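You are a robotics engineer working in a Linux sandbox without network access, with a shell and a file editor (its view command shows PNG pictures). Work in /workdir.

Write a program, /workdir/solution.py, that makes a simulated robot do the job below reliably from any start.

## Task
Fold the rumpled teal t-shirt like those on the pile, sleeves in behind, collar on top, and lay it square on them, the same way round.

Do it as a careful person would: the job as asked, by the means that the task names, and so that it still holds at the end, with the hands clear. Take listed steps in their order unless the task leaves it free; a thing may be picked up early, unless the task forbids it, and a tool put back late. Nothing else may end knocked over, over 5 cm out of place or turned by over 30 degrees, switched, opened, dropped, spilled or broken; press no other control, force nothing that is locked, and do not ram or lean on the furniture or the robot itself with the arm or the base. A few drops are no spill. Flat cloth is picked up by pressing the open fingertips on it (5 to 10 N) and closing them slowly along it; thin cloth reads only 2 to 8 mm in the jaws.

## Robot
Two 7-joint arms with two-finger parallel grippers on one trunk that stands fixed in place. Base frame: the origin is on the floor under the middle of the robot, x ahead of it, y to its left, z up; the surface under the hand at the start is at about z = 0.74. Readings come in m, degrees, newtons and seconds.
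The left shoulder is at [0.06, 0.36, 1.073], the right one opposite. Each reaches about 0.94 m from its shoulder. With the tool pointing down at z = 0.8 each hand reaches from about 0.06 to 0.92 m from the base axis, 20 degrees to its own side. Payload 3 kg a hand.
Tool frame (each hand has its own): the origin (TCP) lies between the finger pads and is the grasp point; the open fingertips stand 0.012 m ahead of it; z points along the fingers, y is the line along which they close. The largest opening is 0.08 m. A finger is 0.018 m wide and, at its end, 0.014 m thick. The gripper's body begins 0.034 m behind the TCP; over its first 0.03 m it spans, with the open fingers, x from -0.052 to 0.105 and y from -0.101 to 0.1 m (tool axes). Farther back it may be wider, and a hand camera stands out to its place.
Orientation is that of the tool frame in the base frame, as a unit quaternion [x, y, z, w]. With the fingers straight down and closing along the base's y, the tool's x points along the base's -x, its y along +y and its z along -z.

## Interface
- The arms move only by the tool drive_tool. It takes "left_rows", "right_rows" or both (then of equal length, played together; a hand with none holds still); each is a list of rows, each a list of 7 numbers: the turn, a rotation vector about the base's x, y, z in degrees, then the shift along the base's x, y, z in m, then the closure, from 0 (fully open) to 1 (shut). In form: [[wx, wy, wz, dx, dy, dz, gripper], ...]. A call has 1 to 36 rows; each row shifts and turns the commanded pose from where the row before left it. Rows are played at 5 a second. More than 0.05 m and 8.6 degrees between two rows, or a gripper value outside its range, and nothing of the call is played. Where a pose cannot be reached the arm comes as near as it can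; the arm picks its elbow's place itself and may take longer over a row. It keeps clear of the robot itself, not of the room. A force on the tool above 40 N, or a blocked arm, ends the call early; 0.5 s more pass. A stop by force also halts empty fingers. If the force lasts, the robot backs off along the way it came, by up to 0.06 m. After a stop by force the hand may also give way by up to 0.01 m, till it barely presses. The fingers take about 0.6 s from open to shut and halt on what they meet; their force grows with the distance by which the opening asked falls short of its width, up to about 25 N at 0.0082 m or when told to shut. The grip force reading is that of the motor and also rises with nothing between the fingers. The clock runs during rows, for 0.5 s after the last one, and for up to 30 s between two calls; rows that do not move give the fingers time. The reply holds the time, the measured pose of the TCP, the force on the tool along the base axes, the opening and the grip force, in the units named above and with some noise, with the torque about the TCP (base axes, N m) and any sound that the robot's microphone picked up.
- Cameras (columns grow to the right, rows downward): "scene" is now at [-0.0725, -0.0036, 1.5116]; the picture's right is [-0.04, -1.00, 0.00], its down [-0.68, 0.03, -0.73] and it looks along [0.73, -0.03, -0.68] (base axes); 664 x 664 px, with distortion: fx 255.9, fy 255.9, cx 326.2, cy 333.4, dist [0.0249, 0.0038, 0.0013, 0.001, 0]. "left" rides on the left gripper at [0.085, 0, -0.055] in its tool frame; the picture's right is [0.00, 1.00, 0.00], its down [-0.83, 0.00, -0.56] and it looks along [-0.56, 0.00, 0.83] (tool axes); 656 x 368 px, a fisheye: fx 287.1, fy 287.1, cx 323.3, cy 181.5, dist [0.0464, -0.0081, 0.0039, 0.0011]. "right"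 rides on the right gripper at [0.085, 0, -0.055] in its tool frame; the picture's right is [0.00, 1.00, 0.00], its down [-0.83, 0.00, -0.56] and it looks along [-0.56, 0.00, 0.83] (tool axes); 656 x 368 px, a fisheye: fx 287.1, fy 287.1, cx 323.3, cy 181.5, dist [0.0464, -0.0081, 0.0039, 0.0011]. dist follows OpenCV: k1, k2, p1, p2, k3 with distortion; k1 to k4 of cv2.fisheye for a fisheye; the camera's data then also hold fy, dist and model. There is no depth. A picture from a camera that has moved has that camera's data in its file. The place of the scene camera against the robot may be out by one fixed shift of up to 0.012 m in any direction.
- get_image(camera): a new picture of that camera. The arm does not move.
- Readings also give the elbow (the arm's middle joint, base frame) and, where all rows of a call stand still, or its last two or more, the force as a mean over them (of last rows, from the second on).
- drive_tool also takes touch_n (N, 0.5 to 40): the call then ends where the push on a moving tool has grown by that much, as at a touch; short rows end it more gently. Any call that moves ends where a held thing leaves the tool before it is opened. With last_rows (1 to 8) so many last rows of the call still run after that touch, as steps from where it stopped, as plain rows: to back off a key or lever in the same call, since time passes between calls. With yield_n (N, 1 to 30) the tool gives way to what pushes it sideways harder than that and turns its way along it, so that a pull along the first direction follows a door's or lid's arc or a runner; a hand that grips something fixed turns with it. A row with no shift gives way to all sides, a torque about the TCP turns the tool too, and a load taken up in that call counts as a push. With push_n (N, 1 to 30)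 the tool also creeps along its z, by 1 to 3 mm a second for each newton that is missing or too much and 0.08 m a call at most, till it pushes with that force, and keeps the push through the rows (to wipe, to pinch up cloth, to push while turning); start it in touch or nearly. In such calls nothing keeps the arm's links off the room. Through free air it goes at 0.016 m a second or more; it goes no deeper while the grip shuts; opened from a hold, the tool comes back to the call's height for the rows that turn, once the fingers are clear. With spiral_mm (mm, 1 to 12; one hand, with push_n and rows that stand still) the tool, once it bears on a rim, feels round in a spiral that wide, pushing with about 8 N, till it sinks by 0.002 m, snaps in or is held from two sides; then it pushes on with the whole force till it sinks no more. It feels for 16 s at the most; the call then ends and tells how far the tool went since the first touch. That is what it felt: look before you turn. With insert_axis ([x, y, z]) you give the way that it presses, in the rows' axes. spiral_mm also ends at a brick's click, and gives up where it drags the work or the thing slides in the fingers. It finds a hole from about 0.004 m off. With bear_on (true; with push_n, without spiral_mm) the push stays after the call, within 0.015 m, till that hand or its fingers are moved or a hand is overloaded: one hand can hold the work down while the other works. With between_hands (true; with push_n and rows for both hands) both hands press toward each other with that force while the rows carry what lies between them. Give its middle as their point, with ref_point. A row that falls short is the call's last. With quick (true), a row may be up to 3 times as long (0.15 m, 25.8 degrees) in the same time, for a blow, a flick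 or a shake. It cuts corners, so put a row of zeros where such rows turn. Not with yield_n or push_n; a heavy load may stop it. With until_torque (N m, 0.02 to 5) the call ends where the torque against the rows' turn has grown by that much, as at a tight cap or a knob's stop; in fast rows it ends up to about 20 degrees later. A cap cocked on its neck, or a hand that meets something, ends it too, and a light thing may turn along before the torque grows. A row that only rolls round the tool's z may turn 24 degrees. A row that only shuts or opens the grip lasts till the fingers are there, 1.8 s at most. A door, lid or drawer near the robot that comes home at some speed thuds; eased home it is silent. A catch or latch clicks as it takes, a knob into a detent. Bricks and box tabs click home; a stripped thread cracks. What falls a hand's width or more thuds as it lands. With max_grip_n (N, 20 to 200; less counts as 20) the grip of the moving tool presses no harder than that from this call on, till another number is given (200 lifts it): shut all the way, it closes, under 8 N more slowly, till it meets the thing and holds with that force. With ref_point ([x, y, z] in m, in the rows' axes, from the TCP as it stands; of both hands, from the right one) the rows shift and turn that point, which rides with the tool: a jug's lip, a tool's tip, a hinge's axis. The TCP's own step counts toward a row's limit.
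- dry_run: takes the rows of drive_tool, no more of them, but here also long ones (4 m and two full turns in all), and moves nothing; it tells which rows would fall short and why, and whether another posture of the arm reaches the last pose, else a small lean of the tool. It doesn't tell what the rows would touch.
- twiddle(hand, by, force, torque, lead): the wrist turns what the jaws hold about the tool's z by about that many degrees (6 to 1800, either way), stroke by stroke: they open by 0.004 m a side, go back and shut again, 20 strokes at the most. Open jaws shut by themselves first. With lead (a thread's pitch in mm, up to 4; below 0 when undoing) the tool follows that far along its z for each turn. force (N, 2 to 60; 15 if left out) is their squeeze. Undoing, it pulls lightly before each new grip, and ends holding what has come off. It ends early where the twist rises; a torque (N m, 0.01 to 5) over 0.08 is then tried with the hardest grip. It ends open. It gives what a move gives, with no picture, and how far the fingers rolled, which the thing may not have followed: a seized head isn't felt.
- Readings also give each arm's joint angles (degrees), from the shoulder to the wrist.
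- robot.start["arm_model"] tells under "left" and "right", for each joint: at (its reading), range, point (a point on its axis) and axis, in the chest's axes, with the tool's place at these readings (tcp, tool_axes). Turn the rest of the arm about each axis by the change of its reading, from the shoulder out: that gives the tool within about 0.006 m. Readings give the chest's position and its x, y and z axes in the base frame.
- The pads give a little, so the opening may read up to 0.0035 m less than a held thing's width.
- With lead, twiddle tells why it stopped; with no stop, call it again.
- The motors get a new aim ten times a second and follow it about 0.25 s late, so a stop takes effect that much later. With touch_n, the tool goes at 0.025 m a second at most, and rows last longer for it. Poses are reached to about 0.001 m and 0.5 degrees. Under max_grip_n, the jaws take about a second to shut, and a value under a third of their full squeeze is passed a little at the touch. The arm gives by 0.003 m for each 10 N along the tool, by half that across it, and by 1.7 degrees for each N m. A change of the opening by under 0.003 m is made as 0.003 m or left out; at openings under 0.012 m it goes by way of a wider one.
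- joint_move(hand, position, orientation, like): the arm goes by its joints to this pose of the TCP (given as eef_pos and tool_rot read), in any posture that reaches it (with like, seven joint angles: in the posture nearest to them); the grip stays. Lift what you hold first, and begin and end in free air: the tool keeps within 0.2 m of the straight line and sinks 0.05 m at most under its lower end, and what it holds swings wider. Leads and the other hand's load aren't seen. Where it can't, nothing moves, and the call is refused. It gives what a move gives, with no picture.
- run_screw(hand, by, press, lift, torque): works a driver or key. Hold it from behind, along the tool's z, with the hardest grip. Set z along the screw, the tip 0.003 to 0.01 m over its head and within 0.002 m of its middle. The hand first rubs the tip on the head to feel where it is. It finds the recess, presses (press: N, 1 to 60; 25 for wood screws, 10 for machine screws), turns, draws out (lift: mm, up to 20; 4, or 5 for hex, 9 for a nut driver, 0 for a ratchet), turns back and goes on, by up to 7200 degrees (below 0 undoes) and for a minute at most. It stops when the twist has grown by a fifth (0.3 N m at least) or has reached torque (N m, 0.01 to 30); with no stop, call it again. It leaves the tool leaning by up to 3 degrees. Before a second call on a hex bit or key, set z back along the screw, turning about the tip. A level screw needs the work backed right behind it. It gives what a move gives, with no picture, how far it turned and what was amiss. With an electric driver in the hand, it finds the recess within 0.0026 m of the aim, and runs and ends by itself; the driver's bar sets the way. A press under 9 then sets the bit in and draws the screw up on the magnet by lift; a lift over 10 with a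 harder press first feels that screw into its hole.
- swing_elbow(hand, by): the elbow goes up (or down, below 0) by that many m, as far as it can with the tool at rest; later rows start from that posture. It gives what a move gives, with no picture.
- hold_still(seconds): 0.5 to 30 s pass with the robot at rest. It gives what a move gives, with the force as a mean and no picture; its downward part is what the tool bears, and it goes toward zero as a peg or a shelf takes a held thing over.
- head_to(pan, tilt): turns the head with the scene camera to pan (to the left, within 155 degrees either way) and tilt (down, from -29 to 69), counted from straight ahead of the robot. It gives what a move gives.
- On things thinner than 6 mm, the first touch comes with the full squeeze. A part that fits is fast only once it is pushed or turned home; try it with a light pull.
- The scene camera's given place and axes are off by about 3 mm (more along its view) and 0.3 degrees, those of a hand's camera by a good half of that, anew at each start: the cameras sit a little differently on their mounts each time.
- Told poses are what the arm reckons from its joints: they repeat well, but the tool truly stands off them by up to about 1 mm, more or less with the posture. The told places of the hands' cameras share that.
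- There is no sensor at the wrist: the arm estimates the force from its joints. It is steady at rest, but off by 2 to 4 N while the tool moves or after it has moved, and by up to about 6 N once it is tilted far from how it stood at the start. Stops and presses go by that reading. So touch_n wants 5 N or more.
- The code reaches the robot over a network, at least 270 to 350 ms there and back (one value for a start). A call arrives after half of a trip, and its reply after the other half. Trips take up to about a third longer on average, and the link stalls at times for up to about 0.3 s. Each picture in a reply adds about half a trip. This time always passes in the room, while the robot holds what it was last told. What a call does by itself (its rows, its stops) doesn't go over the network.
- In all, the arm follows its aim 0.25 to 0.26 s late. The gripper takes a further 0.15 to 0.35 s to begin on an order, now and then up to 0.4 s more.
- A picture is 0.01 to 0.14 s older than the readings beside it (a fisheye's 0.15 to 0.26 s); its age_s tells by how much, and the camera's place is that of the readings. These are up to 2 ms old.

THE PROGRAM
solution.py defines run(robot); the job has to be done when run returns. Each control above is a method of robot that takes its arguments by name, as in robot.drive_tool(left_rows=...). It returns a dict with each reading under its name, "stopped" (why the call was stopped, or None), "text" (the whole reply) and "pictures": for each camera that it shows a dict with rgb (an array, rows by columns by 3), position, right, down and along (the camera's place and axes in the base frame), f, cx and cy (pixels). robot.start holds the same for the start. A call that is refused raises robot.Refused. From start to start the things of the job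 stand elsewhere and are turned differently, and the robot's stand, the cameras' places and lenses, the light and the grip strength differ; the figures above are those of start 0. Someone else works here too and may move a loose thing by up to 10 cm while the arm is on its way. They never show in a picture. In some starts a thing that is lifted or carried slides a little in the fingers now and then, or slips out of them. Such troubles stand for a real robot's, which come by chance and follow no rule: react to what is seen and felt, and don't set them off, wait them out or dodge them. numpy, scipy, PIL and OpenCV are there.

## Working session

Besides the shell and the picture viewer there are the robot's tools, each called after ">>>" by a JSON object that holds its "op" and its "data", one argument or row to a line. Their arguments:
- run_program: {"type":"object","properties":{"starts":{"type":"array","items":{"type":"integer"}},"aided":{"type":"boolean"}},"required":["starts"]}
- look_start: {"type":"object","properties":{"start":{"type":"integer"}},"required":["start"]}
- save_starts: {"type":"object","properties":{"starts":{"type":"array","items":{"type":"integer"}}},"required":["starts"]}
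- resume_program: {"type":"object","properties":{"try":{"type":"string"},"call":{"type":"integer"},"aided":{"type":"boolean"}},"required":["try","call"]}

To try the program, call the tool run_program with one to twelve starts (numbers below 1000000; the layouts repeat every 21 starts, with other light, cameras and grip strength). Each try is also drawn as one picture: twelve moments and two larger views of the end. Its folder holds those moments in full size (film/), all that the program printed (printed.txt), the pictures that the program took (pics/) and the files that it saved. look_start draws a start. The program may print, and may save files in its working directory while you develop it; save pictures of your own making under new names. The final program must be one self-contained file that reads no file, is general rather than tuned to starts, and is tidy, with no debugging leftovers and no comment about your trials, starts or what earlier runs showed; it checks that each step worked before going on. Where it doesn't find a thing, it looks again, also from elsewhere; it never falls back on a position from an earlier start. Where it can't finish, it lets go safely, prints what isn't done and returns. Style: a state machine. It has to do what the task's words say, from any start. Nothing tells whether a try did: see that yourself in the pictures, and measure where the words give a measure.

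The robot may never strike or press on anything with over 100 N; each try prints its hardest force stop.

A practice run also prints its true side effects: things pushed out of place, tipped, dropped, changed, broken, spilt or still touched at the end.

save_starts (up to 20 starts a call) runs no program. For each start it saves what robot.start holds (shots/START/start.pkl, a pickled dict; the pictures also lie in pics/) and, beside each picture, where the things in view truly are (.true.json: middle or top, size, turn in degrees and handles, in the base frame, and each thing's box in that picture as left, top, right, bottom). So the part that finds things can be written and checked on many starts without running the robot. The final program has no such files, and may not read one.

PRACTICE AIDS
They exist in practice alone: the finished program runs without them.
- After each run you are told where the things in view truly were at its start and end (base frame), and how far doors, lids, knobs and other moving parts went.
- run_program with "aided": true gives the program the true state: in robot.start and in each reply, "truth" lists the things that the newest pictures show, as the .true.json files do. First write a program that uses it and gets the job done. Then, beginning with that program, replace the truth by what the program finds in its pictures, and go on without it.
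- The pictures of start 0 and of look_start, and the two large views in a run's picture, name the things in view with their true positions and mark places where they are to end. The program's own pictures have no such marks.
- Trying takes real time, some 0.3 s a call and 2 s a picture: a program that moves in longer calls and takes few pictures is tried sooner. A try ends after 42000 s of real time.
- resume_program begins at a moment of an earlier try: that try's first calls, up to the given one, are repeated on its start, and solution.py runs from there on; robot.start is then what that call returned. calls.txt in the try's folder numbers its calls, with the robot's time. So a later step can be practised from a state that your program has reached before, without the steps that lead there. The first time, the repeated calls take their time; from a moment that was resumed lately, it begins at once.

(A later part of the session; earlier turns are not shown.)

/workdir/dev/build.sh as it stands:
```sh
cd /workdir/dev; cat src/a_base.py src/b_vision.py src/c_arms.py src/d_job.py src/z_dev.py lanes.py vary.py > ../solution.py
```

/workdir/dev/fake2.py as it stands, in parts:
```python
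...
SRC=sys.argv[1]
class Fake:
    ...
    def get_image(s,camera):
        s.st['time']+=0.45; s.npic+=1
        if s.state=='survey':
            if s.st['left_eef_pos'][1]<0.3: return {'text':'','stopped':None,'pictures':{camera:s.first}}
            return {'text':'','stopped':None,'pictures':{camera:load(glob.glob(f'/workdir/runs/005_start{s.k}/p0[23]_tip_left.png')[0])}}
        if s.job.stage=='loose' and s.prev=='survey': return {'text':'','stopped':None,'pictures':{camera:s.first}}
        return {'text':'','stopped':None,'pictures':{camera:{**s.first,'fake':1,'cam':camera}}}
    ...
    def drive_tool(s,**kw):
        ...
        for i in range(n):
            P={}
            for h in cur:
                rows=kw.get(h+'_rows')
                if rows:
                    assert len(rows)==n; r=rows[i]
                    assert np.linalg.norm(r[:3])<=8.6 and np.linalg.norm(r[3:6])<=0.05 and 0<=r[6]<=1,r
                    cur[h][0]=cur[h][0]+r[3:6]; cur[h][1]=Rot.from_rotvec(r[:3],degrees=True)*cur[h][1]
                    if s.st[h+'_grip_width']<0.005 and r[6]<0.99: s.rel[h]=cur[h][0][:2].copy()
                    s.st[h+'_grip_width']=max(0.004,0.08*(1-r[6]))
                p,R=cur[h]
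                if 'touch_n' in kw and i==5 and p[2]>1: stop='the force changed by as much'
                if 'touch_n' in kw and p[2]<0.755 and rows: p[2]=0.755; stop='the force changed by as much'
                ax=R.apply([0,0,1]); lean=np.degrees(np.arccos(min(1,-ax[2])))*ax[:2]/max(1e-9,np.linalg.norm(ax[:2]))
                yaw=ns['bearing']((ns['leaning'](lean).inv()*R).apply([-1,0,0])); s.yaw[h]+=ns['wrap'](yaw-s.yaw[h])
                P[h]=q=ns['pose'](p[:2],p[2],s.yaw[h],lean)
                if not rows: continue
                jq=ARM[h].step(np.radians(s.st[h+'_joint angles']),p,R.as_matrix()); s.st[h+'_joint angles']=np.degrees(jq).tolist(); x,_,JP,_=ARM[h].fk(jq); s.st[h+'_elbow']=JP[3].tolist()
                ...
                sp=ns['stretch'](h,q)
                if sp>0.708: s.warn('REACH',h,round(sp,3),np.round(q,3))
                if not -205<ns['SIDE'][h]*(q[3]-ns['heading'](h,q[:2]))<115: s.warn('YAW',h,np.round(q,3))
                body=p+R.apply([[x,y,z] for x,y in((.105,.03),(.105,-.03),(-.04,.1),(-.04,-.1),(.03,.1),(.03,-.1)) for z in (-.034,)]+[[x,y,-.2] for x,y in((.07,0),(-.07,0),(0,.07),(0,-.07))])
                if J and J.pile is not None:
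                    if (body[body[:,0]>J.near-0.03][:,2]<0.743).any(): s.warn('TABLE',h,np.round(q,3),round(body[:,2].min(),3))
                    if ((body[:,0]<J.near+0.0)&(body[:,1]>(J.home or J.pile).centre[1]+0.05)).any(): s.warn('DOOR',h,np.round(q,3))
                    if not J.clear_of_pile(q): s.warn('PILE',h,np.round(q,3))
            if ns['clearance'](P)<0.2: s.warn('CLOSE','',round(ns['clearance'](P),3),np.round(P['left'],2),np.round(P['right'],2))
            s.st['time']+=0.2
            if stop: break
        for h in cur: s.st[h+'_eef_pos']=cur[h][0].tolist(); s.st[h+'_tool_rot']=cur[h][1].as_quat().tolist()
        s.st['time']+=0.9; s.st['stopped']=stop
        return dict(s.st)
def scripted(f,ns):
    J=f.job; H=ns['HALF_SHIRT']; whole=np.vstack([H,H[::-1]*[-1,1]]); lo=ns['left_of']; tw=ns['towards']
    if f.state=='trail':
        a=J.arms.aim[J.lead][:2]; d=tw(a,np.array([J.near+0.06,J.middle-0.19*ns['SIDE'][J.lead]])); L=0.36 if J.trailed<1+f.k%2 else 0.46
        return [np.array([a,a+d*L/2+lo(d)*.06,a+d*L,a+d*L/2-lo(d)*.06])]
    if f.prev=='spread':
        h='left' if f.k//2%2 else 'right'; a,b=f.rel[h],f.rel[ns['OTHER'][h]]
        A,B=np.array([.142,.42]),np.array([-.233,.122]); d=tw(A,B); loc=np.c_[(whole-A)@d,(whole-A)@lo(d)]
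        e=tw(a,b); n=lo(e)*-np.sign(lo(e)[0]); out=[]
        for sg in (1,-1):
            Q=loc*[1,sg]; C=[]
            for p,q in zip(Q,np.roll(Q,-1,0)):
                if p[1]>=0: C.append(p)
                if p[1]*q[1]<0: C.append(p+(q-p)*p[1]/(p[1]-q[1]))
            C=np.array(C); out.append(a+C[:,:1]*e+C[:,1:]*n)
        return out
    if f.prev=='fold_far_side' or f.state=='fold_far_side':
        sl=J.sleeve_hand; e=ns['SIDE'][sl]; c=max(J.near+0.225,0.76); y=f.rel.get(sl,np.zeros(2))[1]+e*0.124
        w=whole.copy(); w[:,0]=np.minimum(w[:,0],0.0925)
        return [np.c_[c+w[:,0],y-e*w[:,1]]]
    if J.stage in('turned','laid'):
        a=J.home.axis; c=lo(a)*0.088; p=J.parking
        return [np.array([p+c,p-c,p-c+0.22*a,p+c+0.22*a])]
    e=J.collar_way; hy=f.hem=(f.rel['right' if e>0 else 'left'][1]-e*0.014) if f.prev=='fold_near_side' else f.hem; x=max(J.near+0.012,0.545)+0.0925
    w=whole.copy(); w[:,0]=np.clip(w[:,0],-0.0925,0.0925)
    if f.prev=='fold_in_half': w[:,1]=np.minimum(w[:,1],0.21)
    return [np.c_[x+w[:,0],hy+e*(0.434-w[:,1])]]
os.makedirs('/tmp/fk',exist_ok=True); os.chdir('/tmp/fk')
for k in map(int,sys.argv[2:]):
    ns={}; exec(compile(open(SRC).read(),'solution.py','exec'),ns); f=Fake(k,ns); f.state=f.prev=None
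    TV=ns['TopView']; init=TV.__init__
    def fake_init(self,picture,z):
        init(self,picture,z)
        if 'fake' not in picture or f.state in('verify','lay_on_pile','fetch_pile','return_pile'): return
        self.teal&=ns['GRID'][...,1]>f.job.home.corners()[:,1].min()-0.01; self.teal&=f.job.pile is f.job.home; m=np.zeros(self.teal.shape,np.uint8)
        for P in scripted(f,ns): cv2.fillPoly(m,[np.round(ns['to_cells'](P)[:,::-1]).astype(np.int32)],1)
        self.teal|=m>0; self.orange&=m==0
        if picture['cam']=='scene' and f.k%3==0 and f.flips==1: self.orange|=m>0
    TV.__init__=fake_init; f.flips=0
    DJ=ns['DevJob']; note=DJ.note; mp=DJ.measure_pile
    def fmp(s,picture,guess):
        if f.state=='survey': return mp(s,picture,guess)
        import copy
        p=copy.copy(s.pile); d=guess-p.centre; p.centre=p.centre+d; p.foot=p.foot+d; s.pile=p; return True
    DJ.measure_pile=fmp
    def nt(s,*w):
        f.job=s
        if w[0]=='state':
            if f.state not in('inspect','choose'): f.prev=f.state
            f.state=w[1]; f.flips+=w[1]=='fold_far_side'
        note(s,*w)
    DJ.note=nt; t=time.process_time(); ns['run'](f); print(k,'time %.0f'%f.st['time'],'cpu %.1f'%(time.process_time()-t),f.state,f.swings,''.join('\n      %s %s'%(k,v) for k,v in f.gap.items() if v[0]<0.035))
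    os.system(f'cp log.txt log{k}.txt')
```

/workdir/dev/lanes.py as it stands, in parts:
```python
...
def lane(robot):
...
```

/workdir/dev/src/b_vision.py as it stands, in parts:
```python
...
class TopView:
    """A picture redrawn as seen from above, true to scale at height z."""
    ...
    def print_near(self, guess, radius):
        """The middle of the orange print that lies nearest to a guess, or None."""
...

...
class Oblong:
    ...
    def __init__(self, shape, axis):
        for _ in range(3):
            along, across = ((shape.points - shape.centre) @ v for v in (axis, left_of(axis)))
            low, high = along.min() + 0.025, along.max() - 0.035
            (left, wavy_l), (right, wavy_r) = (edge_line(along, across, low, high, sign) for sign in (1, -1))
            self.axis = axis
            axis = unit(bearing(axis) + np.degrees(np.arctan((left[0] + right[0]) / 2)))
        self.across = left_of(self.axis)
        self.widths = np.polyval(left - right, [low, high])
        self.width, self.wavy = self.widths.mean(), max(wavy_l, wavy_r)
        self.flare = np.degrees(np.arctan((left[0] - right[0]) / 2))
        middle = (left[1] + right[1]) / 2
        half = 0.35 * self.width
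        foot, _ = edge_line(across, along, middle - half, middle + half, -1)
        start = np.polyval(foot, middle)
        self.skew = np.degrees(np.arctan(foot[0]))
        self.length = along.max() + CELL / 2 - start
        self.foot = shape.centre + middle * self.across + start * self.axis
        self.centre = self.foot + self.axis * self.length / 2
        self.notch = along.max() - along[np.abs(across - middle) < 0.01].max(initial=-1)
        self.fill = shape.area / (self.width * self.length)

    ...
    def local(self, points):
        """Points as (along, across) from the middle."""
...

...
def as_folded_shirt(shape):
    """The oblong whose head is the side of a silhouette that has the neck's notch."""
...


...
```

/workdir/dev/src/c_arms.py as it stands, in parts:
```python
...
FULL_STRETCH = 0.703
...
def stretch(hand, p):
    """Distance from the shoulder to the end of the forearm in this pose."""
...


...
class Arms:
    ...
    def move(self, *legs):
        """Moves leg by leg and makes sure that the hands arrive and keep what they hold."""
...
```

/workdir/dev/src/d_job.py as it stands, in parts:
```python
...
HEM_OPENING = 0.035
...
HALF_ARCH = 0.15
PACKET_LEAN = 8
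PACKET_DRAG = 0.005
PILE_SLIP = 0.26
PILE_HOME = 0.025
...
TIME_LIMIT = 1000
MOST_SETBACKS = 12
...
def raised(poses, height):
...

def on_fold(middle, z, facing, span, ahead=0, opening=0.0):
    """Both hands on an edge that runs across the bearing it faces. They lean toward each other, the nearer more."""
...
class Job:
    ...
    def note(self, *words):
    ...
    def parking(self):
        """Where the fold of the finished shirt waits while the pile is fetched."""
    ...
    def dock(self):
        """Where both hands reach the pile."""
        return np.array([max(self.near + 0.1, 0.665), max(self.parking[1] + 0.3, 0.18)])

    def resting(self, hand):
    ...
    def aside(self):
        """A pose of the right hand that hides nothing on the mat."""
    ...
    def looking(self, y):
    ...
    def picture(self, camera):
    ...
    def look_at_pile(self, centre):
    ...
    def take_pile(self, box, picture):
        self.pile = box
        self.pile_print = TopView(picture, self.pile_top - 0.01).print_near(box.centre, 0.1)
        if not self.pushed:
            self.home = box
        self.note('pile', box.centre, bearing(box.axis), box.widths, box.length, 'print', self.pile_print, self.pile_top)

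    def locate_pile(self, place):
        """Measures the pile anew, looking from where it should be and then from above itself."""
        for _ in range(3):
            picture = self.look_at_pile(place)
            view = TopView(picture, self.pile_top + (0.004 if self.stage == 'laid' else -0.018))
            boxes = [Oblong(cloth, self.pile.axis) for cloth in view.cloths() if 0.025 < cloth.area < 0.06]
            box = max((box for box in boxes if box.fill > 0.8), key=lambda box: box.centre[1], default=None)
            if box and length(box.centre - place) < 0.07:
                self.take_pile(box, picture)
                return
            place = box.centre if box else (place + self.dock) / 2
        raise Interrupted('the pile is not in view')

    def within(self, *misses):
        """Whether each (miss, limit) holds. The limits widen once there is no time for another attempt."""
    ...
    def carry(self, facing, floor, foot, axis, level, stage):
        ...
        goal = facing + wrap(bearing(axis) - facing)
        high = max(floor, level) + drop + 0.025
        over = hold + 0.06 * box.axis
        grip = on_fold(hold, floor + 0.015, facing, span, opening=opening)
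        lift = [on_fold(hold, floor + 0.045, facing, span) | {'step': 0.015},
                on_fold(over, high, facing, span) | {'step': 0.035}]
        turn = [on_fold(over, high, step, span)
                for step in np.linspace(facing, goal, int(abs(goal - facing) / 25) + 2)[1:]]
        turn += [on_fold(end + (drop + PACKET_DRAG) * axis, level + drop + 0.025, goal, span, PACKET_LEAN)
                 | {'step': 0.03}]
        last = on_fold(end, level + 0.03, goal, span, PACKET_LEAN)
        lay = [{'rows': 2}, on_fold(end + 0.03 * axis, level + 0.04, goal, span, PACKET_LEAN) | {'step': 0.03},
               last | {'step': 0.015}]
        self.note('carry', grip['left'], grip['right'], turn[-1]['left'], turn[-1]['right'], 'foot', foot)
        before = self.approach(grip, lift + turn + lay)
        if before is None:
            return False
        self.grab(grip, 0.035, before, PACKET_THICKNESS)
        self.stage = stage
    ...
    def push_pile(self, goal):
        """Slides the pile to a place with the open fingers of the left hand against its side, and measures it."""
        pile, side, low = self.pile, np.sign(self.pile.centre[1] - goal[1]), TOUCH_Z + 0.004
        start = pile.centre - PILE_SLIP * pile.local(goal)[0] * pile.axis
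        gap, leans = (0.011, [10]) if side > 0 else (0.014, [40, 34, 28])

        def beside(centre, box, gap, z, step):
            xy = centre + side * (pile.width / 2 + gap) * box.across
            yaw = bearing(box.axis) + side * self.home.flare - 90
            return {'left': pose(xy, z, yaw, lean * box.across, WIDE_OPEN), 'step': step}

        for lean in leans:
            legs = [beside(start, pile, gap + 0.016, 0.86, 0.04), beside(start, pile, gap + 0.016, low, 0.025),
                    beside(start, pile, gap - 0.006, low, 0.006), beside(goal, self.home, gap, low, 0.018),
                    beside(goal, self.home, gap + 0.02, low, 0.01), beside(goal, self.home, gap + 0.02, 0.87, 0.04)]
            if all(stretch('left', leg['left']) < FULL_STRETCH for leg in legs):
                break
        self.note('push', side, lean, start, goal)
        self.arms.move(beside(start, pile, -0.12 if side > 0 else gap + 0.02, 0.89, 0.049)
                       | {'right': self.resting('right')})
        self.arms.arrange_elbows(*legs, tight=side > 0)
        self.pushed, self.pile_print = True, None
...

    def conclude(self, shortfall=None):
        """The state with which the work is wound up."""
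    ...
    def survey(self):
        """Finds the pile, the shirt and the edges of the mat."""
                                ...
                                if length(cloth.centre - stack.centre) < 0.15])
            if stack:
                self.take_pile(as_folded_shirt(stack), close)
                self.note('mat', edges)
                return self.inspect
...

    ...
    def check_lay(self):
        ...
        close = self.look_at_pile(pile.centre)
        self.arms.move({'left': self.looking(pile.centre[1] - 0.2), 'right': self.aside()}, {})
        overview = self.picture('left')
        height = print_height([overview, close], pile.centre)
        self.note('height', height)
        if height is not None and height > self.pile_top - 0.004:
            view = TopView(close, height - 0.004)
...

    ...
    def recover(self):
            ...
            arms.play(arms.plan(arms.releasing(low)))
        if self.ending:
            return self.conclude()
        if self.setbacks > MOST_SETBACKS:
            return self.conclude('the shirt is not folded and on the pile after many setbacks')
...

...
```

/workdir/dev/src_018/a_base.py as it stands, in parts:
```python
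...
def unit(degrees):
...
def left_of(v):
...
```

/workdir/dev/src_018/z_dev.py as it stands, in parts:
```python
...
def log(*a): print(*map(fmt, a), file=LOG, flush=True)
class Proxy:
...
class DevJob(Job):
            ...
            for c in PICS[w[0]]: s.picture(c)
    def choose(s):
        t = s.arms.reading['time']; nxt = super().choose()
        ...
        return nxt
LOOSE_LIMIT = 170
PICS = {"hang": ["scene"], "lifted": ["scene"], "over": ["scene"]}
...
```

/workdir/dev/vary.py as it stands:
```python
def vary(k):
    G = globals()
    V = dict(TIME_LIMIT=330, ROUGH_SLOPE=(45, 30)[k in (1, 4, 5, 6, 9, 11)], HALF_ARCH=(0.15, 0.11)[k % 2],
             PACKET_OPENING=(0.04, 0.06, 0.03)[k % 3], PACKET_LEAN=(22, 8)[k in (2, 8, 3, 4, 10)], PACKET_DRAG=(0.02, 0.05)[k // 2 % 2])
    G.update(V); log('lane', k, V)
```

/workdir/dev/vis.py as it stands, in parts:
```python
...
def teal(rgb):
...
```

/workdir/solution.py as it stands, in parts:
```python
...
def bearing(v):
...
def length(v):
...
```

```bash
cd /workdir/dev; python3 - <<'E'
def sub(path, old, new):
    s=open(path).read(); assert s.count(old)==1, (path, s.count(old), old)
    open(path,'w').write(s.replace(old,new))
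B='src/b_vision.py'; D='src/d_job.py'; F='fake2.py'
sub(B,"low, high = along.min() + 0.025, along.max() - 0.035","low, high = min(along.min() + 0.025, -0.01), max(along.max() - 0.035, 0.01)")
sub(B,"half = 0.35 * self.width","half = max(0.35 * self.width, 0.01)")
sub(D,'''        self.pile = box
        self.pile_print = TopView(picture, self.pile_top - 0.01).print_near(box.centre, 0.1)
        if not self.pushed:
            self.home = box
        self.note('pile', box.centre, bearing(box.axis), box.widths, box.length, 'print', self.pile_print, self.pile_top)
''','''        """Takes an oblong for the pile if it shows a print. A pile that someone else has moved has a new home."""
        mark = TopView(picture, self.pile_top - 0.01).print_near(box.centre, 0.1)
        if mark is not None:
            if not self.home or (not self.pushed and length(box.centre - self.pile.centre) > 0.02):
                self.home = box
            self.pile, self.pile_print = box, mark
            self.note('pile', box.centre, bearing(box.axis), box.widths, box.length, 'print', mark, self.pile_top)
        return mark is not None
''')
sub(D,'''            if box and length(box.centre - place) < 0.07:
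                self.take_pile(box, picture)
                return
''','''            if box and length(box.centre - place) < 0.07 and self.take_pile(box, picture):
                return
''')
sub(D,'''            if stack:
                self.take_pile(as_folded_shirt(stack), close)
''','''            if stack and self.take_pile(as_folded_shirt(stack), close):
''')
sub(D,"if height is not None and height > self.pile_top - 0.004:","if height is not None and -0.004 < height - self.pile_top < 0.04:")
sub(D,'''        if self.ending:
            return self.conclude()
''','''        if self.pushed and self.setbacks > MOST_SETBACKS + 2:
            self.pushed = False
            return self.conclude('the pile is not back in its place')
        if self.ending:
            return self.conclude()
''')
s=open(F).read()
a=s.index("    if J.stage in('turned','laid'):")
s=s[:a]+'''    if J.stage in('turned','laid'):
        a=J.home.axis; c=lo(a)*0.088; p=J.parking if J.stage=='turned' else J.pile.foot+(0.02*a if J.lays==1 and f.k%4==1 else 0)
        f.mark=p+0.095*a
        return [np.array([p+c,p-c,p-c+0.22*a,p+c+0.22*a])]
    e=J.collar_way; hy=f.hem=(f.rel['right' if e>0 else 'left'][1]-e*0.014) if f.prev=='fold_near_side' else f.hem; x=max(J.near+0.012,0.545)+0.083
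    w=whole.copy(); w[:,0]=np.clip(w[:,0],-0.083,0.083)
    if f.prev=='fold_in_half': w[:,1]=np.minimum(w[:,1],0.206); hy=f.rel['left'][1]-e*0.41
    return [np.c_[x+w[:,0],hy+e*(0.434-w[:,1])]]
os.makedirs('/tmp/fk',exist_ok=True); os.chdir('/tmp/fk')
for k in map(int,sys.argv[2:]):
    ns={}; exec(compile(open(SRC).read(),'solution.py','exec'),ns); f=Fake(k,ns); f.state=f.prev=None
    TV=ns['TopView']; init=TV.__init__
    def fake_init(self,picture,z):
        init(self,picture,z)
        if 'fake' not in picture: return
        self.teal&=False; self.orange&=False; m=np.zeros(self.teal.shape,np.uint8); f.mark=None
        for P in scripted(f,ns): cv2.fillPoly(m,[np.round(ns['to_cells'](P)[:,::-1]).astype(np.int32)],1)
        self.teal|=m>0
        for p in (f.mark, f.job.pile_print if f.job.stage!='laid' else None):
            if p is not None: self.orange|=np.linalg.norm(ns['GRID']-p,axis=-1)<0.02
        if picture['cam']=='scene' and f.k%3==0 and f.flips==1: self.orange|=m>0
    TV.__init__=fake_init; f.flips=0
    DJ=ns['DevJob']; note=DJ.note; ph=ns['print_height']
    def flp(s,place):
        import copy
        s.look_at_pile(place); p=copy.copy(s.pile); d=place-p.centre; p.centre=p.centre+d; p.foot=p.foot+d; s.pile=p; s.pile_print=p.centre-[0.019,0]
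    DJ.locate_pile=flp
    ns['print_height']=lambda pics,g: ph(pics,g) if f.state=='survey' else 0.79
    def nt(s,*w):
        f.job=s
        if w[0]=='state':
            if f.state not in('inspect','choose'): f.prev=f.state
            f.state=w[1]; f.flips+=w[1]=='fold_far_side'
        note(s,*w)
    DJ.note=nt; t=time.process_time(); ns['run'](f); print(k,'time %.0f'%f.st['time'],'cpu %.1f'%(time.process_time()-t),f.state,f.swings,''.join('\\n      %s %s'%(k,v) for k,v in f.gap.items() if v[0]<0.035))
    os.system(f'cp log.txt log{k}.txt')
'''
s=s.replace("if s.job.stage=='loose' and s.prev=='survey': return","if s.job.stage=='loose' and s.prev=='draw_nearer': return {'text':'','stopped':None,'pictures':{camera:{**s.first,'position':np.add(s.first['position'],[-0.04,-0.08,0]),'fake':1,'cam':camera}}}\n        if s.job.stage=='loose' and s.prev=='survey': return")
s=s.replace("    if f.prev=='spread':","    if f.prev=='draw_nearer':\n        a=f.rel['left']; return [np.array([a+[0,-.02],a+[.05,.15],a+[0,.22],a+[-.1,.15]])]\n    if f.prev=='spread':")
open(F,'w').write(s)
z=open('src/z_dev.py').read()
z=z.replace('''    def choose(s):''','''    def within(s, *m):
        log('within', super().within(*m), [round(float(np.abs(a).max() / b), 2) for a, b in m])
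        return super().within(*[(a, b * (SLACK if len(m) != 5 or s.stage != 'one side' else 1)) for a, b in m])
    def clear_pile(s):
        return super().clear_pile() if CLEAR else s.conclude('cap')
    def choose(s):''').replace("LOOSE_LIMIT = 170","LOOSE_LIMIT = 180; SLACK = 2.5; CLEAR = False")
open('src/z_dev.py','w').write(z)
open('vary.py','w').write('''def vary(k):
    G = globals()
    V = dict(TIME_LIMIT=400, HALF_ARCH=(0.15, 0.12)[k % 2], HEM_OPENING=(0.035, 0.035, 0.05)[k % 3],
             PACKET_OPENING=(0.06, 0.072)[k // 2 % 2], PACKET_LEAN=(8, 8, 0)[k // 4])
    G.update(V); log('lane', k, V)
''')
E
sh build.sh; python3 fake2.py /workdir/solution.py 0 1 2 3 6 7 2>&1 | cut -c1-230
```

```text
   0 trail CLOSE  0.191 [  0.47   0.33   1.   -50.    -0.     0.     0.  ] [ 0.63  0.25  1.25 60.   27.35 29.19  0.  ]
   0 fold_in_half CLOSE  0.199 [ 0.62 -0.06  0.92  0.   18.13  0.    0.  ] [  0.65  -0.24   0.89 139.38  -6.87   0.     0.  ]
   0 turn_over CLOSE  0.181 [   0.72   -0.03    0.88 -155.45    4.09   -0.      0.  ] [ 0.58 -0.11  0.86  6.82 25.91 -0.    0.  ]
Setback: the fingers missed the cloth
   0 recover CLOSE  0.114 [   0.73   -0.05    0.81 -179.1     6.      0.      0.  ] [ 0.6  -0.05  0.81  0.9  30.   -0.    0.  ]
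   0 inspect CLOSE  0.136 [   0.73   -0.04    0.88 -170.67    5.36    0.      0.  ] [ 0.59 -0.07  0.88  3.42 28.64 -0.    0.  ]
The shirt lies folded on the pile.
0 time 182 cpu 7.8 choose [('survey', 'l', -9), ('fold_near_side', 'l', -1), ('turn_over', 'l', 3)] 
   1 fold_in_half CLOSE  0.188 [ 0.58 -0.06  0.9   0.   20.5   0.    0.  ] [  0.63  -0.22   0.88 147.5   -7.5   -0.     0.  ]
   1 turn_over CLOSE  0.182 [   0.69   -0.03    0.86 -163.64   -6.18   -0.      0.  ] [ 0.55 -0.09  0.85  4.55 27.27 -0.    0.  ]
Setback: the fingers missed the cloth
   1 recover CLOSE  0.136 [   0.7    -0.05    0.81 -179.1    -6.      0.      0.  ] [ 0.56 -0.05  0.81  0.9  30.   -0.    0.  ]
   1 inspect CLOSE  0.159 [   0.69   -0.04    0.88 -170.67   -6.09   -0.      0.  ] [ 0.56 -0.07  0.88  3.42 28.64 -0.    0.  ]
The shirt lies folded on the pile.
1 time 198 cpu 8.7 choose [('fold_far_side', 'l', 3), ('turn_over', 'l', 3)] 
   2 trail CLOSE  0.176 [  0.42   0.28   1.   -50.    -0.     0.     0.  ] [ 0.58  0.2   1.25 60.   16.38 17.54  0.  ]
   2 fold_in_half CLOSE  0.199 [   0.68    0.14    0.9  -139.09   -9.55   -0.      0.  ] [ 0.53  0.02  0.87 11.36 23.18  0.    0.  ]
   2 turn_over CLOSE  0.193 [ 0.59  0.03  0.92 -0.   18.13  0.    0.  ] [  0.61  -0.13   0.89 139.38  -4.13   0.     0.  ]
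Setback: the fingers missed the cloth
   2 recover CLOSE  0.135 [ 0.56  0.04  0.81  0.9  30.    0.    0.  ] [  0.7    0.04   0.81 180.9   -6.    -0.     0.  ]
   2 inspect CLOSE  0.142 [ 0.57  0.04  0.89  1.12 27.63  0.    0.  ] [  0.68   0.01   0.88 173.    -5.63   0.     0.  ]
The shirt lies folded on the pile.
2 time 188 cpu 6.8 choose [('survey', 'l', -28), ('take_tip', 'l', 0), ('fold_far_side', 'l', 1), ('fold_far_side', 'l', -1), ('fold_in_half', 'l', -19), ('fold_in_half', 'r', 11), ('turn_over', 'r', -10)] 
      trail (0.02, [0.0, 0.39], [0.42, 0.28, 1.0], -6)
      spread (0.027, [0.32, 0.32], [0.68, 0.26, 0.79], 1)
      take_side (0.015, [0.37, 0.33], [0.82, 0.25, 0.83], 10)
      fold_far_side (0.014, [0.37, 0.33], [0.82, 0.25, 0.83], 10)
      fold_in_half (0.022, [0.33, 0.33], [0.7, 0.25, 0.8], 4)
   3 fold_in_half CLOSE  0.172 [   0.68    0.21    0.88 -147.27   -9.64   -0.      0.  ] [ 0.54  0.09  0.86  9.09 24.55  0.    0.  ]
   3 turn_over CLOSE  0.199 [ 0.58  0.06  0.9  -0.   20.5   0.    0.  ] [  0.63  -0.1    0.88 147.5   -4.5    0.     0.  ]
Setback: the fingers missed the cloth
   3 recover CLOSE  0.135 [ 0.56  0.04  0.81  0.9  30.    0.    0.  ] [  0.7    0.04   0.81 180.9   -6.    -0.     0.  ]
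   3 inspect CLOSE  0.147 [ 0.57  0.05  0.89  1.12 27.63  0.    0.  ] [  0.68   0.01   0.88 173.    -5.63   0.     0.  ]
The shirt lies folded on the pile.
3 time 212 cpu 8.3 choose [('fold_in_half', 'r', 12), ('turn_over', 'r', -9)] 
      fold_in_half (0.029, [0.34, 0.42], [0.7, 0.27, 0.8], 32)
   6 fold_in_half CLOSE  0.169 [   0.7     0.25    0.87 -155.62   -8.12    0.      0.  ] [ 0.59  0.12  0.87  9.37 24.38  0.    0.  ]
   6 turn_over CLOSE  0.187 [ 0.62  0.06  0.9   0.   20.5   0.    0.  ] [  0.66  -0.1    0.88 147.5    3.    -0.     0.  ]
Setback: the fingers missed the cloth
   6 recover CLOSE  0.116 [ 0.6   0.04  0.81  0.9  30.    0.    0.  ] [  0.73   0.04   0.81 180.9    4.    -0.     0.  ]
   6 inspect CLOSE  0.13 [ 0.6   0.05  0.89  1.13 27.62  0.    0.  ] [  0.71   0.01   0.88 173.     3.75  -0.     0.  ]
The shirt lies folded on the pile.
6 time 192 cpu 9.2 choose [('fold_in_half', 'r', -20), ('turn_over', 'r', -2)] 
   7 trail CLOSE  0.198 [  0.48   0.28   1.   -50.    -0.     0.     0.  ] [ 0.65  0.18  1.22 67.22 21.72 19.56  0.  ]
   7 fold_in_half CLOSE  0.198 [   0.69    0.21    0.88 -147.5    -7.5     0.      0.  ] [ 0.59  0.05  0.88 12.5  22.5   0.    0.  ]
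   7 turn_over CLOSE  0.184 [ 0.63  0.03  0.92  0.   18.13  0.    0.  ] [  0.65  -0.13   0.89 139.38   2.75  -0.     0.  ]
Setback: the fingers missed the cloth
   7 recover CLOSE  0.115 [ 0.6   0.04  0.81  0.9  30.    0.    0.  ] [  0.73   0.04   0.81 180.9    4.    -0.     0.  ]
   7 inspect CLOSE  0.125 [ 0.61  0.04  0.89  1.13 27.63  0.    0.  ] [  0.72   0.01   0.88 173.     3.75  -0.     0.  ]
The shirt lies folded on the pile.
7 time 209 cpu 9.4 choose [('survey', 'l', -37), ('take_tip', 'l', 0), ('trail', 'l', 1), ('fold_in_half', 'l', -29), ('fold_in_half', 'r', -20), ('turn_over', 'l', -11), ('turn_over', 'r', -2)] 
      trail (0.027, [0.38, 0.32], [0.85, 0.27, 0.8], -2)
      spread (0.026, [0.36, 0.32], [0.85, 0.27, 0.9], -2)
      take_side (0.019, [0.37, 0.33], [0.83, 0.25, 0.83], 8)
      fold_far_side (0.018, [0.37, 0.33], [0.83, 0.25, 0.83], 8)
```

```bash
cd /workdir/dev; sed -i "s/\['_grip_width'\]//; s/s.st\[h+'_grip_width'\]<0.005 and r\[6\]<0.99/s.st[h+'_grip_width']<0.0061 and r[6]<0.99/; s/max(0.004,0.08/max(0.006,0.08/; s/if ns\['clearance'\](P)<0.2: /if ns['clearance'](P)<0.11: /" fake2.py; python3 fake2.py /workdir/solution.py 0 1 2 3 6 7 2>&1 | cut -c1-230 | grep -vE "^      (trail|spread|take_side|fold_far)"; grep -E "^(half|carry|push|lay |returned|interrupted)" /tmp/fk/log6.txt /tmp/fk/log1.txt | cut -c9-260
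```

```text
   0 fold_in_half CLOSE  0.107 [ 0.6  -0.1   0.85  0.   27.63  0.    0.  ] [  0.71  -0.14   0.85 171.88  -9.38  -0.     0.  ]
   0 fetch_pile REACH left 0.709 [  0.82    0.603   0.759 -89.218   0.043  10.      0.   ]
   0 return_pile PILE left [  0.655   0.112   0.759 -91.273   0.171  40.      0.   ]
The shirt lies folded on the pile.
0 time 266 cpu 8.5 finish [('survey', 'l', -9), ('fold_near_side', 'l', -1), ('turn_over', 'l', 3), ('fetch_pile', 'l', -8), ('fetch_pile', 'l', -55), ('fetch_pile', 'l', 0), ('return_pile', 'l', -13)] 
      fetch_pile (-0.003, [0.38, 0.4], [0.82, 0.6, 0.76], -49)
      return_pile (0.033, [0.33, 0.38], [0.78, 0.45, 1.05], -14)
   1 fold_in_half CLOSE  0.093 [ 0.56 -0.12  0.84  0.   30.    0.    0.  ] [  0.7   -0.12   0.84 180.   -10.    -0.     0.  ]
   1 return_pile PILE left [  0.655   0.143   0.759 -90.815  -0.104  40.      0.   ]
The shirt lies folded on the pile.
1 time 280 cpu 9.2 finish [('fold_far_side', 'l', 3), ('turn_over', 'l', 3), ('fetch_pile', 'l', -52), ('fetch_pile', 'l', -1), ('lay_on_pile', 'r', 2)] 
      fetch_pile (0.005, [0.32, 0.44], [0.76, 0.51, 0.89], 15)
   2 fold_in_half CLOSE  0.097 [   0.69    0.17    0.85 -171.82   -9.91   -0.      0.  ] [ 0.56  0.15  0.84  2.27 28.64  0.    0.  ]
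   2 return_pile PILE left [  0.658   0.111   0.759 -90.241  -0.639  39.995   0.   ]
The shirt lies folded on the pile.
2 time 271 cpu 8.5 finish [('survey', 'l', -28), ('take_tip', 'l', 0), ('fold_far_side', 'l', 1), ('fold_far_side', 'l', -1), ('fold_in_half', 'l', -19), ('fold_in_half', 'r', 11), ('turn_over', 'r', -10), ('fetch_pile', 'l', -21)
      fold_in_half (0.022, [0.33, 0.33], [0.7, 0.25, 0.8], 4)
      fetch_pile (0.015, [0.32, 0.33], [0.76, 0.41, 0.89], -16)
      lay_on_pile (0.027, [0.31, 0.32], [0.82, 0.25, 1.02], -12)
      return_pile (0.029, [0.29, 0.34], [0.73, 0.41, 1.05], -24)
      finish (0.032, [0.08, 0.38], [0.5, 0.28, 1.0], -17)
   3 fold_in_half CLOSE  0.083 [   0.69    0.22    0.85 -171.82   -9.91   -0.      0.  ] [ 0.56  0.19  0.84  2.27 28.64  0.    0.  ]
   3 return_pile PILE left [  0.655   0.142   0.759 -90.704  -0.284  39.999   0.   ]
The shirt lies folded on the pile.
3 time 295 cpu 11.4 finish [('fold_in_half', 'r', 12), ('turn_over', 'r', -9), ('fetch_pile', 'l', 1), ('fetch_pile', 'l', -52), ('fetch_pile', 'l', -1)] 
      fold_in_half (0.029, [0.34, 0.42], [0.7, 0.27, 0.8], 32)
      fetch_pile (0.026, [0.32, 0.42], [0.76, 0.51, 0.89], 6)
   6 fold_in_half CLOSE  0.091 [   0.72    0.23    0.85 -171.88   -9.37   -0.      0.  ] [ 0.59  0.19  0.85  3.12 28.13  0.    0.  ]
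   6 fetch_pile REACH left 0.717 [  0.821   0.657   0.86  -88.489  -0.08   10.      0.   ]
   6 fetch_pile IK left [  0.821   0.657   0.759 -88.489  -0.08   10.      0.   ] [ -18.   90.   -6.   17.   -4.   70. -105.] 0.008
   6 return_pile PILE left [  0.651   0.133   0.759 -90.598  -0.319  39.999   0.   ]
The shirt lies folded on the pile.
6 time 272 cpu 10.7 finish [('fold_in_half', 'r', -20), ('turn_over', 'r', -2), ('fetch_pile', 'l', -4)] 
      fetch_pile (-0.02, [0.37, 0.47], [0.82, 0.66, 0.8], -4)
   7 fold_in_half CLOSE  0.098 [   0.72    0.19    0.85 -171.87   -9.37    0.      0.  ] [ 0.6   0.15  0.85  3.12 28.13  0.    0.  ]
   7 check_lay REACH left 0.709 [ 0.682 -0.02   1.1   -0.    -8.    -0.     0.   ]
   7 return_pile PILE left [  0.659   0.11    0.759 -90.505  -0.412  39.998   0.   ]
The shirt lies folded on the pile.
7 time 295 cpu 10.3 finish [('survey', 'l', -37), ('take_tip', 'l', 0), ('trail', 'l', 1), ('fold_in_half', 'l', -29), ('fold_in_half', 'r', -20), ('turn_over', 'l', -11), ('turn_over', 'r', -2), ('fetch_pile', 'l', -32), ('fetch_
      fetch_pile (-0.013, [0.39, 0.36], [0.82, 0.56, 0.76], -51)
log6.txt:half [0.729,0.221,0.755,-180.0,-10.0,-0.0,0.035] [0.597,0.221,0.755,0.0,30.0,0.0,0.035] start [0.663,0.262] travel 0.3716 [0.729,-0.11,0.79,-180.0,8.002,-12.646,0.0] [0.597,-0.11,0.79,0.0,30.0,20.0,0.0]
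log6.txt:carry [0.597,0.043,0.755,0.0,30.0,0.0,0.072] [0.729,0.043,0.755,180.0,4.0,-0.0,0.072] [0.835,-0.03,0.958,-89.543,18.88,-25.407,0.0] [0.837,-0.162,0.958,90.457,7.841,19.983,0.0] foot [0.588,-0.098]
log6.txt:push 1 10 [0.822,0.537] [0.668,0.202]
log6.txt:carry [0.616,-0.027,0.755,-88.989,0.356,-20.173,0.072] [0.618,-0.169,0.755,91.011,-0.35,19.821,0.072] [0.819,0.274,1.014,-89.543,8.16,-20.015,0.0] [0.82,0.132,1.014,90.457,33.026,36.284,0.0] foot [0.556,0.201]
log6.txt:lay neat True overhang 0.0009047 print [-0.007,-0.0] centre [-0.011,0.0] ext [-0.122,-0.089] [0.1,0.089]
log6.txt:push -1 40 [0.636,0.202] [0.79,0.537]
log6.txt:returned [0.0,0.0] 0
log1.txt:half [0.563,-0.115,0.755,0.0,30.0,-0.0,0.035] [0.695,-0.115,0.755,180.0,-10.0,0.0,0.035] start [0.629,-0.275] travel 0.3851 [0.563,0.11,0.79,0.0,30.0,-20.0,0.0] [0.695,0.11,0.79,180.0,-0.354,7.138,0.0]
log1.txt:carry [0.695,-0.049,0.755,-180.0,-6.0,0.0,0.06] [0.563,-0.049,0.755,-0.0,30.0,-0.0,0.06] [0.784,-0.025,0.958,-89.852,8.052,-20.005,0.0] [0.784,-0.157,0.958,90.148,7.948,19.995,0.0] foot [0.542,-0.092]
log1.txt:push 1 10 [0.761,0.535] [0.665,0.208]
log1.txt:carry [0.565,-0.021,0.755,-90.0,0.0,-20.0,0.06] [0.565,-0.163,0.755,90.0,-0.0,20.0,0.06] [0.81,0.279,1.014,-89.852,8.052,-20.005,0.0] [0.81,0.137,1.014,90.148,31.285,35.467,0.0] foot [0.554,0.208]
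log1.txt:lay neat True overhang 0.005504 print [0.016,-0.0] centre [0.013,-0.0] ext [-0.097,-0.088] [0.123,0.088]
log1.txt:push -1 40 [0.645,0.208] [0.741,0.535]
log1.txt:returned [0.0,0.0] 0
```

```bash
cd /workdir/runs; for k in 0 1 2 3 4 5 7 8 10 11; do echo "== $k $(grep -E '^pile' 018_start$k/log.txt | tail -2 | cut -c6-26 | tr '\n' ' ')"; awk '/state fetch_pile/{f=1} /state inspect/{f=0} f' 018_start$k/log.txt | grep -E "t=" | sed -n 4,6p | cut -c1-75 | tail -1; done; ls -d 016* 017*; grep -hE "^(pile|truth|push|after|true)" 017_start*/log.txt | cut -c1-150 | head -30
```

```text
== 0 [0.797,0.484] 1.731 [ [0.708,0.152] 4.745 [ 
   c91 t=239.0 r=7320 l[0.677,0.275,0.87] F[0,-1,-1] w80.0 r[0.549,-0.34,0.
== 1 [0.748,0.537] 1.647 [ [0.68,0.211] 3.161 [0 
   c103 t=264.9 r=8007 l[0.657,0.328,0.87] F[2,0,0] w80.0 r[0.501,-0.34,0.9
== 2 [0.748,0.438] 1.877 [ [0.682,0.151] 3.904 [ 
   c97 t=244.8 r=7049 l[0.656,0.272,0.87] F[1,-2,2] w79.9 r[0.501,-0.34,0.9
== 3 [0.75,0.538] 1.741 [0 [0.675,0.209] 2.732 [ 
   c92 t=238.8 r=7304 l[0.657,0.329,0.87] F[-1,-1,0] w80.1 r[0.502,-0.339,0
== 4 [0.75,0.537] 1.643 [0 [0.681,0.205] 3.265 [ 
   c103 t=263.9 r=7837 l[0.656,0.327,0.871] F[-1,1,-2] w79.5 r[0.504,-0.34,
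== 5 [0.746,0.488] 1.859 [ [0.682,0.157] 3.773 [ 
   c93 t=234.0 r=7308 l[0.657,0.276,0.869] F[1,0,2] w80.0 r[0.499,-0.34,0.9
== 7 [0.798,0.438] 1.918 [ [0.709,0.148] 5.649 [ 
   c107 t=264.9 r=7689 l[0.678,0.271,0.87] F[0,1,0] w79.7 r[0.55,-0.339,0.9
== 8 [0.748,0.437] 1.496 [ 
== 10 [0.796,0.436] 2.035 [ [0.713,0.148] 8.543 [ 
   c107 t=270.0 r=7779 l[0.675,0.27,0.869] F[1,1,0] w79.6 r[0.55,-0.34,0.99
== 11 [0.797,0.439] 1.421 [ [0.711,0.151] 6.452 [ 
   c98 t=243.6 r=7639 l[0.679,0.272,0.87] F[0,-1,-1] w80.1 r[0.552,-0.34,1.
016_start0
016_start10
016_start11
016_start2
016_start5
016_start7
016_start9
017_start1
017_start6
017_start7
017_start9
pile [0.747,0.537] 1.879 [0.174,0.186] 0.2274 print [0.729,0.54] 0.7725 mat [0.522,-0.222]
pile [0.794,0.535] 1.714 [0.175,0.186] 0.2289 print [0.776,0.538] 0.7743 mat [0.568,-0.228]
pile [0.797,0.438] 2.076 [0.174,0.187] 0.2288 print [0.779,0.44] 0.7721 mat [0.572,-0.322]
pile [0.748,0.437] 2.003 [0.175,0.188] 0.2295 print [0.729,0.44] 0.7753 mat [0.522,-0.326]
```

```bash
cd /workdir/dev; python3 - <<'E'
def sub(path, old, new):
    s=open(path).read(); assert s.count(old)==1, (path, s.count(old), old)
    open(path,'w').write(s.replace(old,new))
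D='src/d_job.py'
sub(D,'''        """Where both hands reach the pile."""
        return np.array([max(self.near + 0.1, 0.665), max(self.parking[1] + 0.3, 0.18)])''','''        """Where both hands reach the pile, and a push on its side can bring it."""
        y = self.parking[1] + 0.3
        return np.array([max(self.near + 0.1, 0.665, self.home.centre[0] - 0.32 * (self.home.centre[1] - y)), y])''')
sub(D,'''        start = pile.centre - PILE_SLIP * pile.local(goal)[0] * pile.axis
        gap, leans = (0.011, [10]) if side > 0 else (0.014, [40, 34, 28])
''','''        slip = PILE_SLIP * (goal - pile.centre) * [1, 0]
        start, end, gap, leans = ((pile.centre, goal + slip, 0.011, [10]) if side > 0 else
                                  (pile.centre - slip, goal, 0.014, [40, 34, 28]))
''')
sub(D,'''beside(start, pile, gap - 0.006, low, 0.006), beside(goal, self.home, gap, low, 0.018),
                    beside(goal, self.home, gap + 0.02, low, 0.01), beside(goal, self.home, gap + 0.02, 0.87, 0.04)]
            if all(stretch('left', leg['left']) < FULL_STRETCH for leg in legs):''','''beside(start, pile, gap - 0.006, low, 0.006), beside(end, self.home, gap, low, 0.018),
                    beside(end, self.home, gap + 0.02, low, 0.01), beside(end, self.home, gap + 0.02, 0.87, 0.04)]
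            if all(stretch('left', leg['left']) < FULL_STRETCH - 0.004 for leg in legs):''')
sub(D,'''        turn += [on_fold(end + (drop + PACKET_DRAG) * axis, level + drop + 0.025, goal, span, PACKET_LEAN)
                 | {'step': 0.03}]
''','''        for drag in PACKET_DRAG - np.arange(4) * 0.01:
            first = on_fold(end + (drop + drag) * axis, level + drop + 0.025, goal, span, PACKET_LEAN)
            if all(stretch(hand, p) < FULL_STRETCH - 0.006 for hand, p in first.items()):
                break
        turn += [first | {'step': 0.03}]
''')
sub(D,'''        self.arms.move({'left': self.looking(pile.centre[1] - 0.2), 'right': self.aside()}, {})
        overview = self.picture('left')''','''        self.arms.move({'right': self.looking(self.parking[1] - 0.04)}, {})
        overview = self.picture('right')''')
sub(D,"PILE_SLIP = 0.26","PILE_SLIP = 0.27")
E
sh build.sh;  python3 fake2.py /workdir/solution.py 0 1 2 3 6 7 2>&1 | cut -c1-200 | grep -vE "^      (trail|spread|take_side|fold_far)|CLOSE|PILE left"; grep -E "^(carry|push)" /tmp/fk/log6.txt /tmp/fk/log7.txt | cut -c9-260
cat > e11.py <<'E'
def run(robot):
    import copy
    k = lane(robot); job = DevJob(Proxy(robot)); job.survey(); arms = job.arms
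    def box(foot, axis, L, w):
        b = copy.copy(job.home); b.axis = np.array(axis, float); b.across = left_of(b.axis); b.foot = np.array(foot); b.length = L; b.widths = np.array([w, w]); b.width = w; b.centre = b.foot + b.axis * L / 2; return b
    class Fine(Exception): pass
    def grab(poses, height=0.022, before=(), least=0):
        arms.move(*before, raised(poses, height + 0.08)); raise Fine(len(before))
    job.grab = grab
    def attempt(name, state, looks):
        try:
            arms.move(looks); log('RESULT', name, 'unreachable', state())
        except Fine as e: log('RESULT', name, 'ok', e, np.round(arms.reading['left_joint angles']), np.round(arms.reading['right_joint angles']))
        except Exception as e: log('RESULT', name, 'EXC', e)
    x = max(job.near + 0.012, 0.545) + 0.086
    look = {'left': job.looking(max(job.middle, 0)), 'right': job.aside()}
    for way, hem in ((-1, 0.22), (1, -0.135)):
        job.collar_way = way
        job.box = box((x, hem), (0, way), 0.425, 0.162); attempt('half %d' % way, job.fold_in_half, look)
        for y in (0.07, 0.09):
            job.box = box((x + 0.004, -way * y), (0, way), 0.206, 0.176); attempt('turn %d %.2f' % (way, y), job.turn_over, look)
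    job.pile = box(job.dock - 0.114 * unit(5), unit(5), 0.228, 0.181); job.stage = 'turned'
    job.box = box(job.parking, unit(0), 0.225, 0.178); attempt('lay', job.lay_on_pile, {'left': job.resting('left'), 'right': job.looking(job.parking[1])})
    job.stage = 'laid'; job.box = box(job.pile.foot, unit(5), 0.225, 0.178); attempt('relay', job.lay_on_pile, {'left': job.resting('left'), 'right': job.looking(job.parking[1])})
E
cat src/a_base.py src/b_vision.py src/c_arms.py src/d_job.py src/z_dev.py lanes.py vary.py e11.py > ../solution.py
```

```text
The shirt lies folded on the pile.
0 time 267 cpu 8.4 finish [('survey', 'l', -9), ('fold_near_side', 'l', -1), ('turn_over', 'l', 3), ('fetch_pile', 'l', -8), ('fetch_pile', 'l', -53), ('fetch_pile', 'l', 0), ('return_pile', 'l', -13)
      fetch_pile (0.028, [0.34, 0.38], [0.79, 0.46, 0.89], -4)
      return_pile (0.033, [0.33, 0.38], [0.78, 0.45, 1.05], -14)
The shirt lies folded on the pile.
1 time 280 cpu 9.6 finish [('fold_far_side', 'l', 3), ('turn_over', 'l', 3), ('fetch_pile', 'l', -51), ('fetch_pile', 'l', -1), ('lay_on_pile', 'r', 2)] 
      fetch_pile (0.01, [0.31, 0.44], [0.74, 0.51, 0.89], 15)
The shirt lies folded on the pile.
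2 time 273 cpu 9.2 finish [('survey', 'l', -28), ('take_tip', 'l', 0), ('fold_far_side', 'l', 1), ('fold_far_side', 'l', -1), ('fold_in_half', 'l', -19), ('fold_in_half', 'r', 11), ('turn_over', 'r', 
      fold_in_half (0.022, [0.33, 0.33], [0.7, 0.25, 0.8], 4)
      fetch_pile (0.017, [0.31, 0.33], [0.74, 0.41, 0.89], -16)
      lay_on_pile (0.026, [0.32, 0.32], [0.82, 0.22, 1.02], -5)
      finish (0.017, [0.09, 0.39], [0.5, 0.28, 1.0], -30)
The shirt lies folded on the pile.
3 time 295 cpu 11.4 finish [('fold_in_half', 'r', 12), ('turn_over', 'r', -9), ('fetch_pile', 'l', 1), ('fetch_pile', 'l', -52), ('fetch_pile', 'l', -1)] 
      fold_in_half (0.029, [0.34, 0.42], [0.7, 0.27, 0.8], 32)
      fetch_pile (0.027, [0.31, 0.42], [0.74, 0.51, 0.89], 6)
The shirt lies folded on the pile.
6 time 274 cpu 9.3 finish [('fold_in_half', 'r', -20), ('turn_over', 'r', -2), ('fetch_pile', 'l', -53), ('fetch_pile', 'l', -1)] 
The shirt lies folded on the pile.
7 time 296 cpu 9.7 finish [('survey', 'l', -37), ('take_tip', 'l', 0), ('trail', 'l', 1), ('fold_in_half', 'l', -29), ('fold_in_half', 'r', -20), ('turn_over', 'l', -11), ('turn_over', 'r', -2), ('fet
      fetch_pile (0.022, [0.38, 0.33], [0.79, 0.56, 0.76], -48)
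log6.txt:carry [0.597,0.043,0.755,0.0,30.0,0.0,0.072] [0.729,0.043,0.755,180.0,4.0,-0.0,0.072] [0.835,-0.03,0.958,-89.543,18.88,-25.407,0.0] [0.837,-0.162,0.958,90.457,7.841,19.983,0.0] foot [0.588,-0.098]
log6.txt:push 1 10 [0.79,0.537] [0.682,0.202]
log6.txt:carry [0.616,-0.027,0.755,-88.989,0.356,-20.173,0.072] [0.618,-0.169,0.755,91.011,-0.35,19.821,0.072] [0.834,0.274,1.014,-89.543,8.16,-20.015,0.0] [0.835,0.132,1.014,90.457,46.669,44.649,0.0] foot [0.571,0.201]
log6.txt:push -1 40 [0.653,0.202] [0.79,0.537]
log7.txt:carry [0.601,0.043,0.755,0.0,30.0,0.0,0.072] [0.733,0.043,0.755,180.0,4.0,-0.0,0.072] [0.839,-0.081,0.958,-89.41,29.089,-31.849,0.0] [0.841,-0.213,0.958,90.59,7.795,19.978,0.0] foot [0.592,-0.15]
log7.txt:push 1 10 [0.792,0.438] [0.7,0.15]
log7.txt:carry [0.62,-0.079,0.755,-88.989,0.356,-20.173,0.072] [0.622,-0.221,0.755,91.011,-0.35,19.821,0.072] [0.851,0.223,1.015,-89.41,8.207,-20.02,0.0] [0.852,0.08,1.015,90.59,35.761,35.53,0.0] foot [0.588,0.149]
log7.txt:push -1 34 [0.675,0.15] [0.792,0.438]
```

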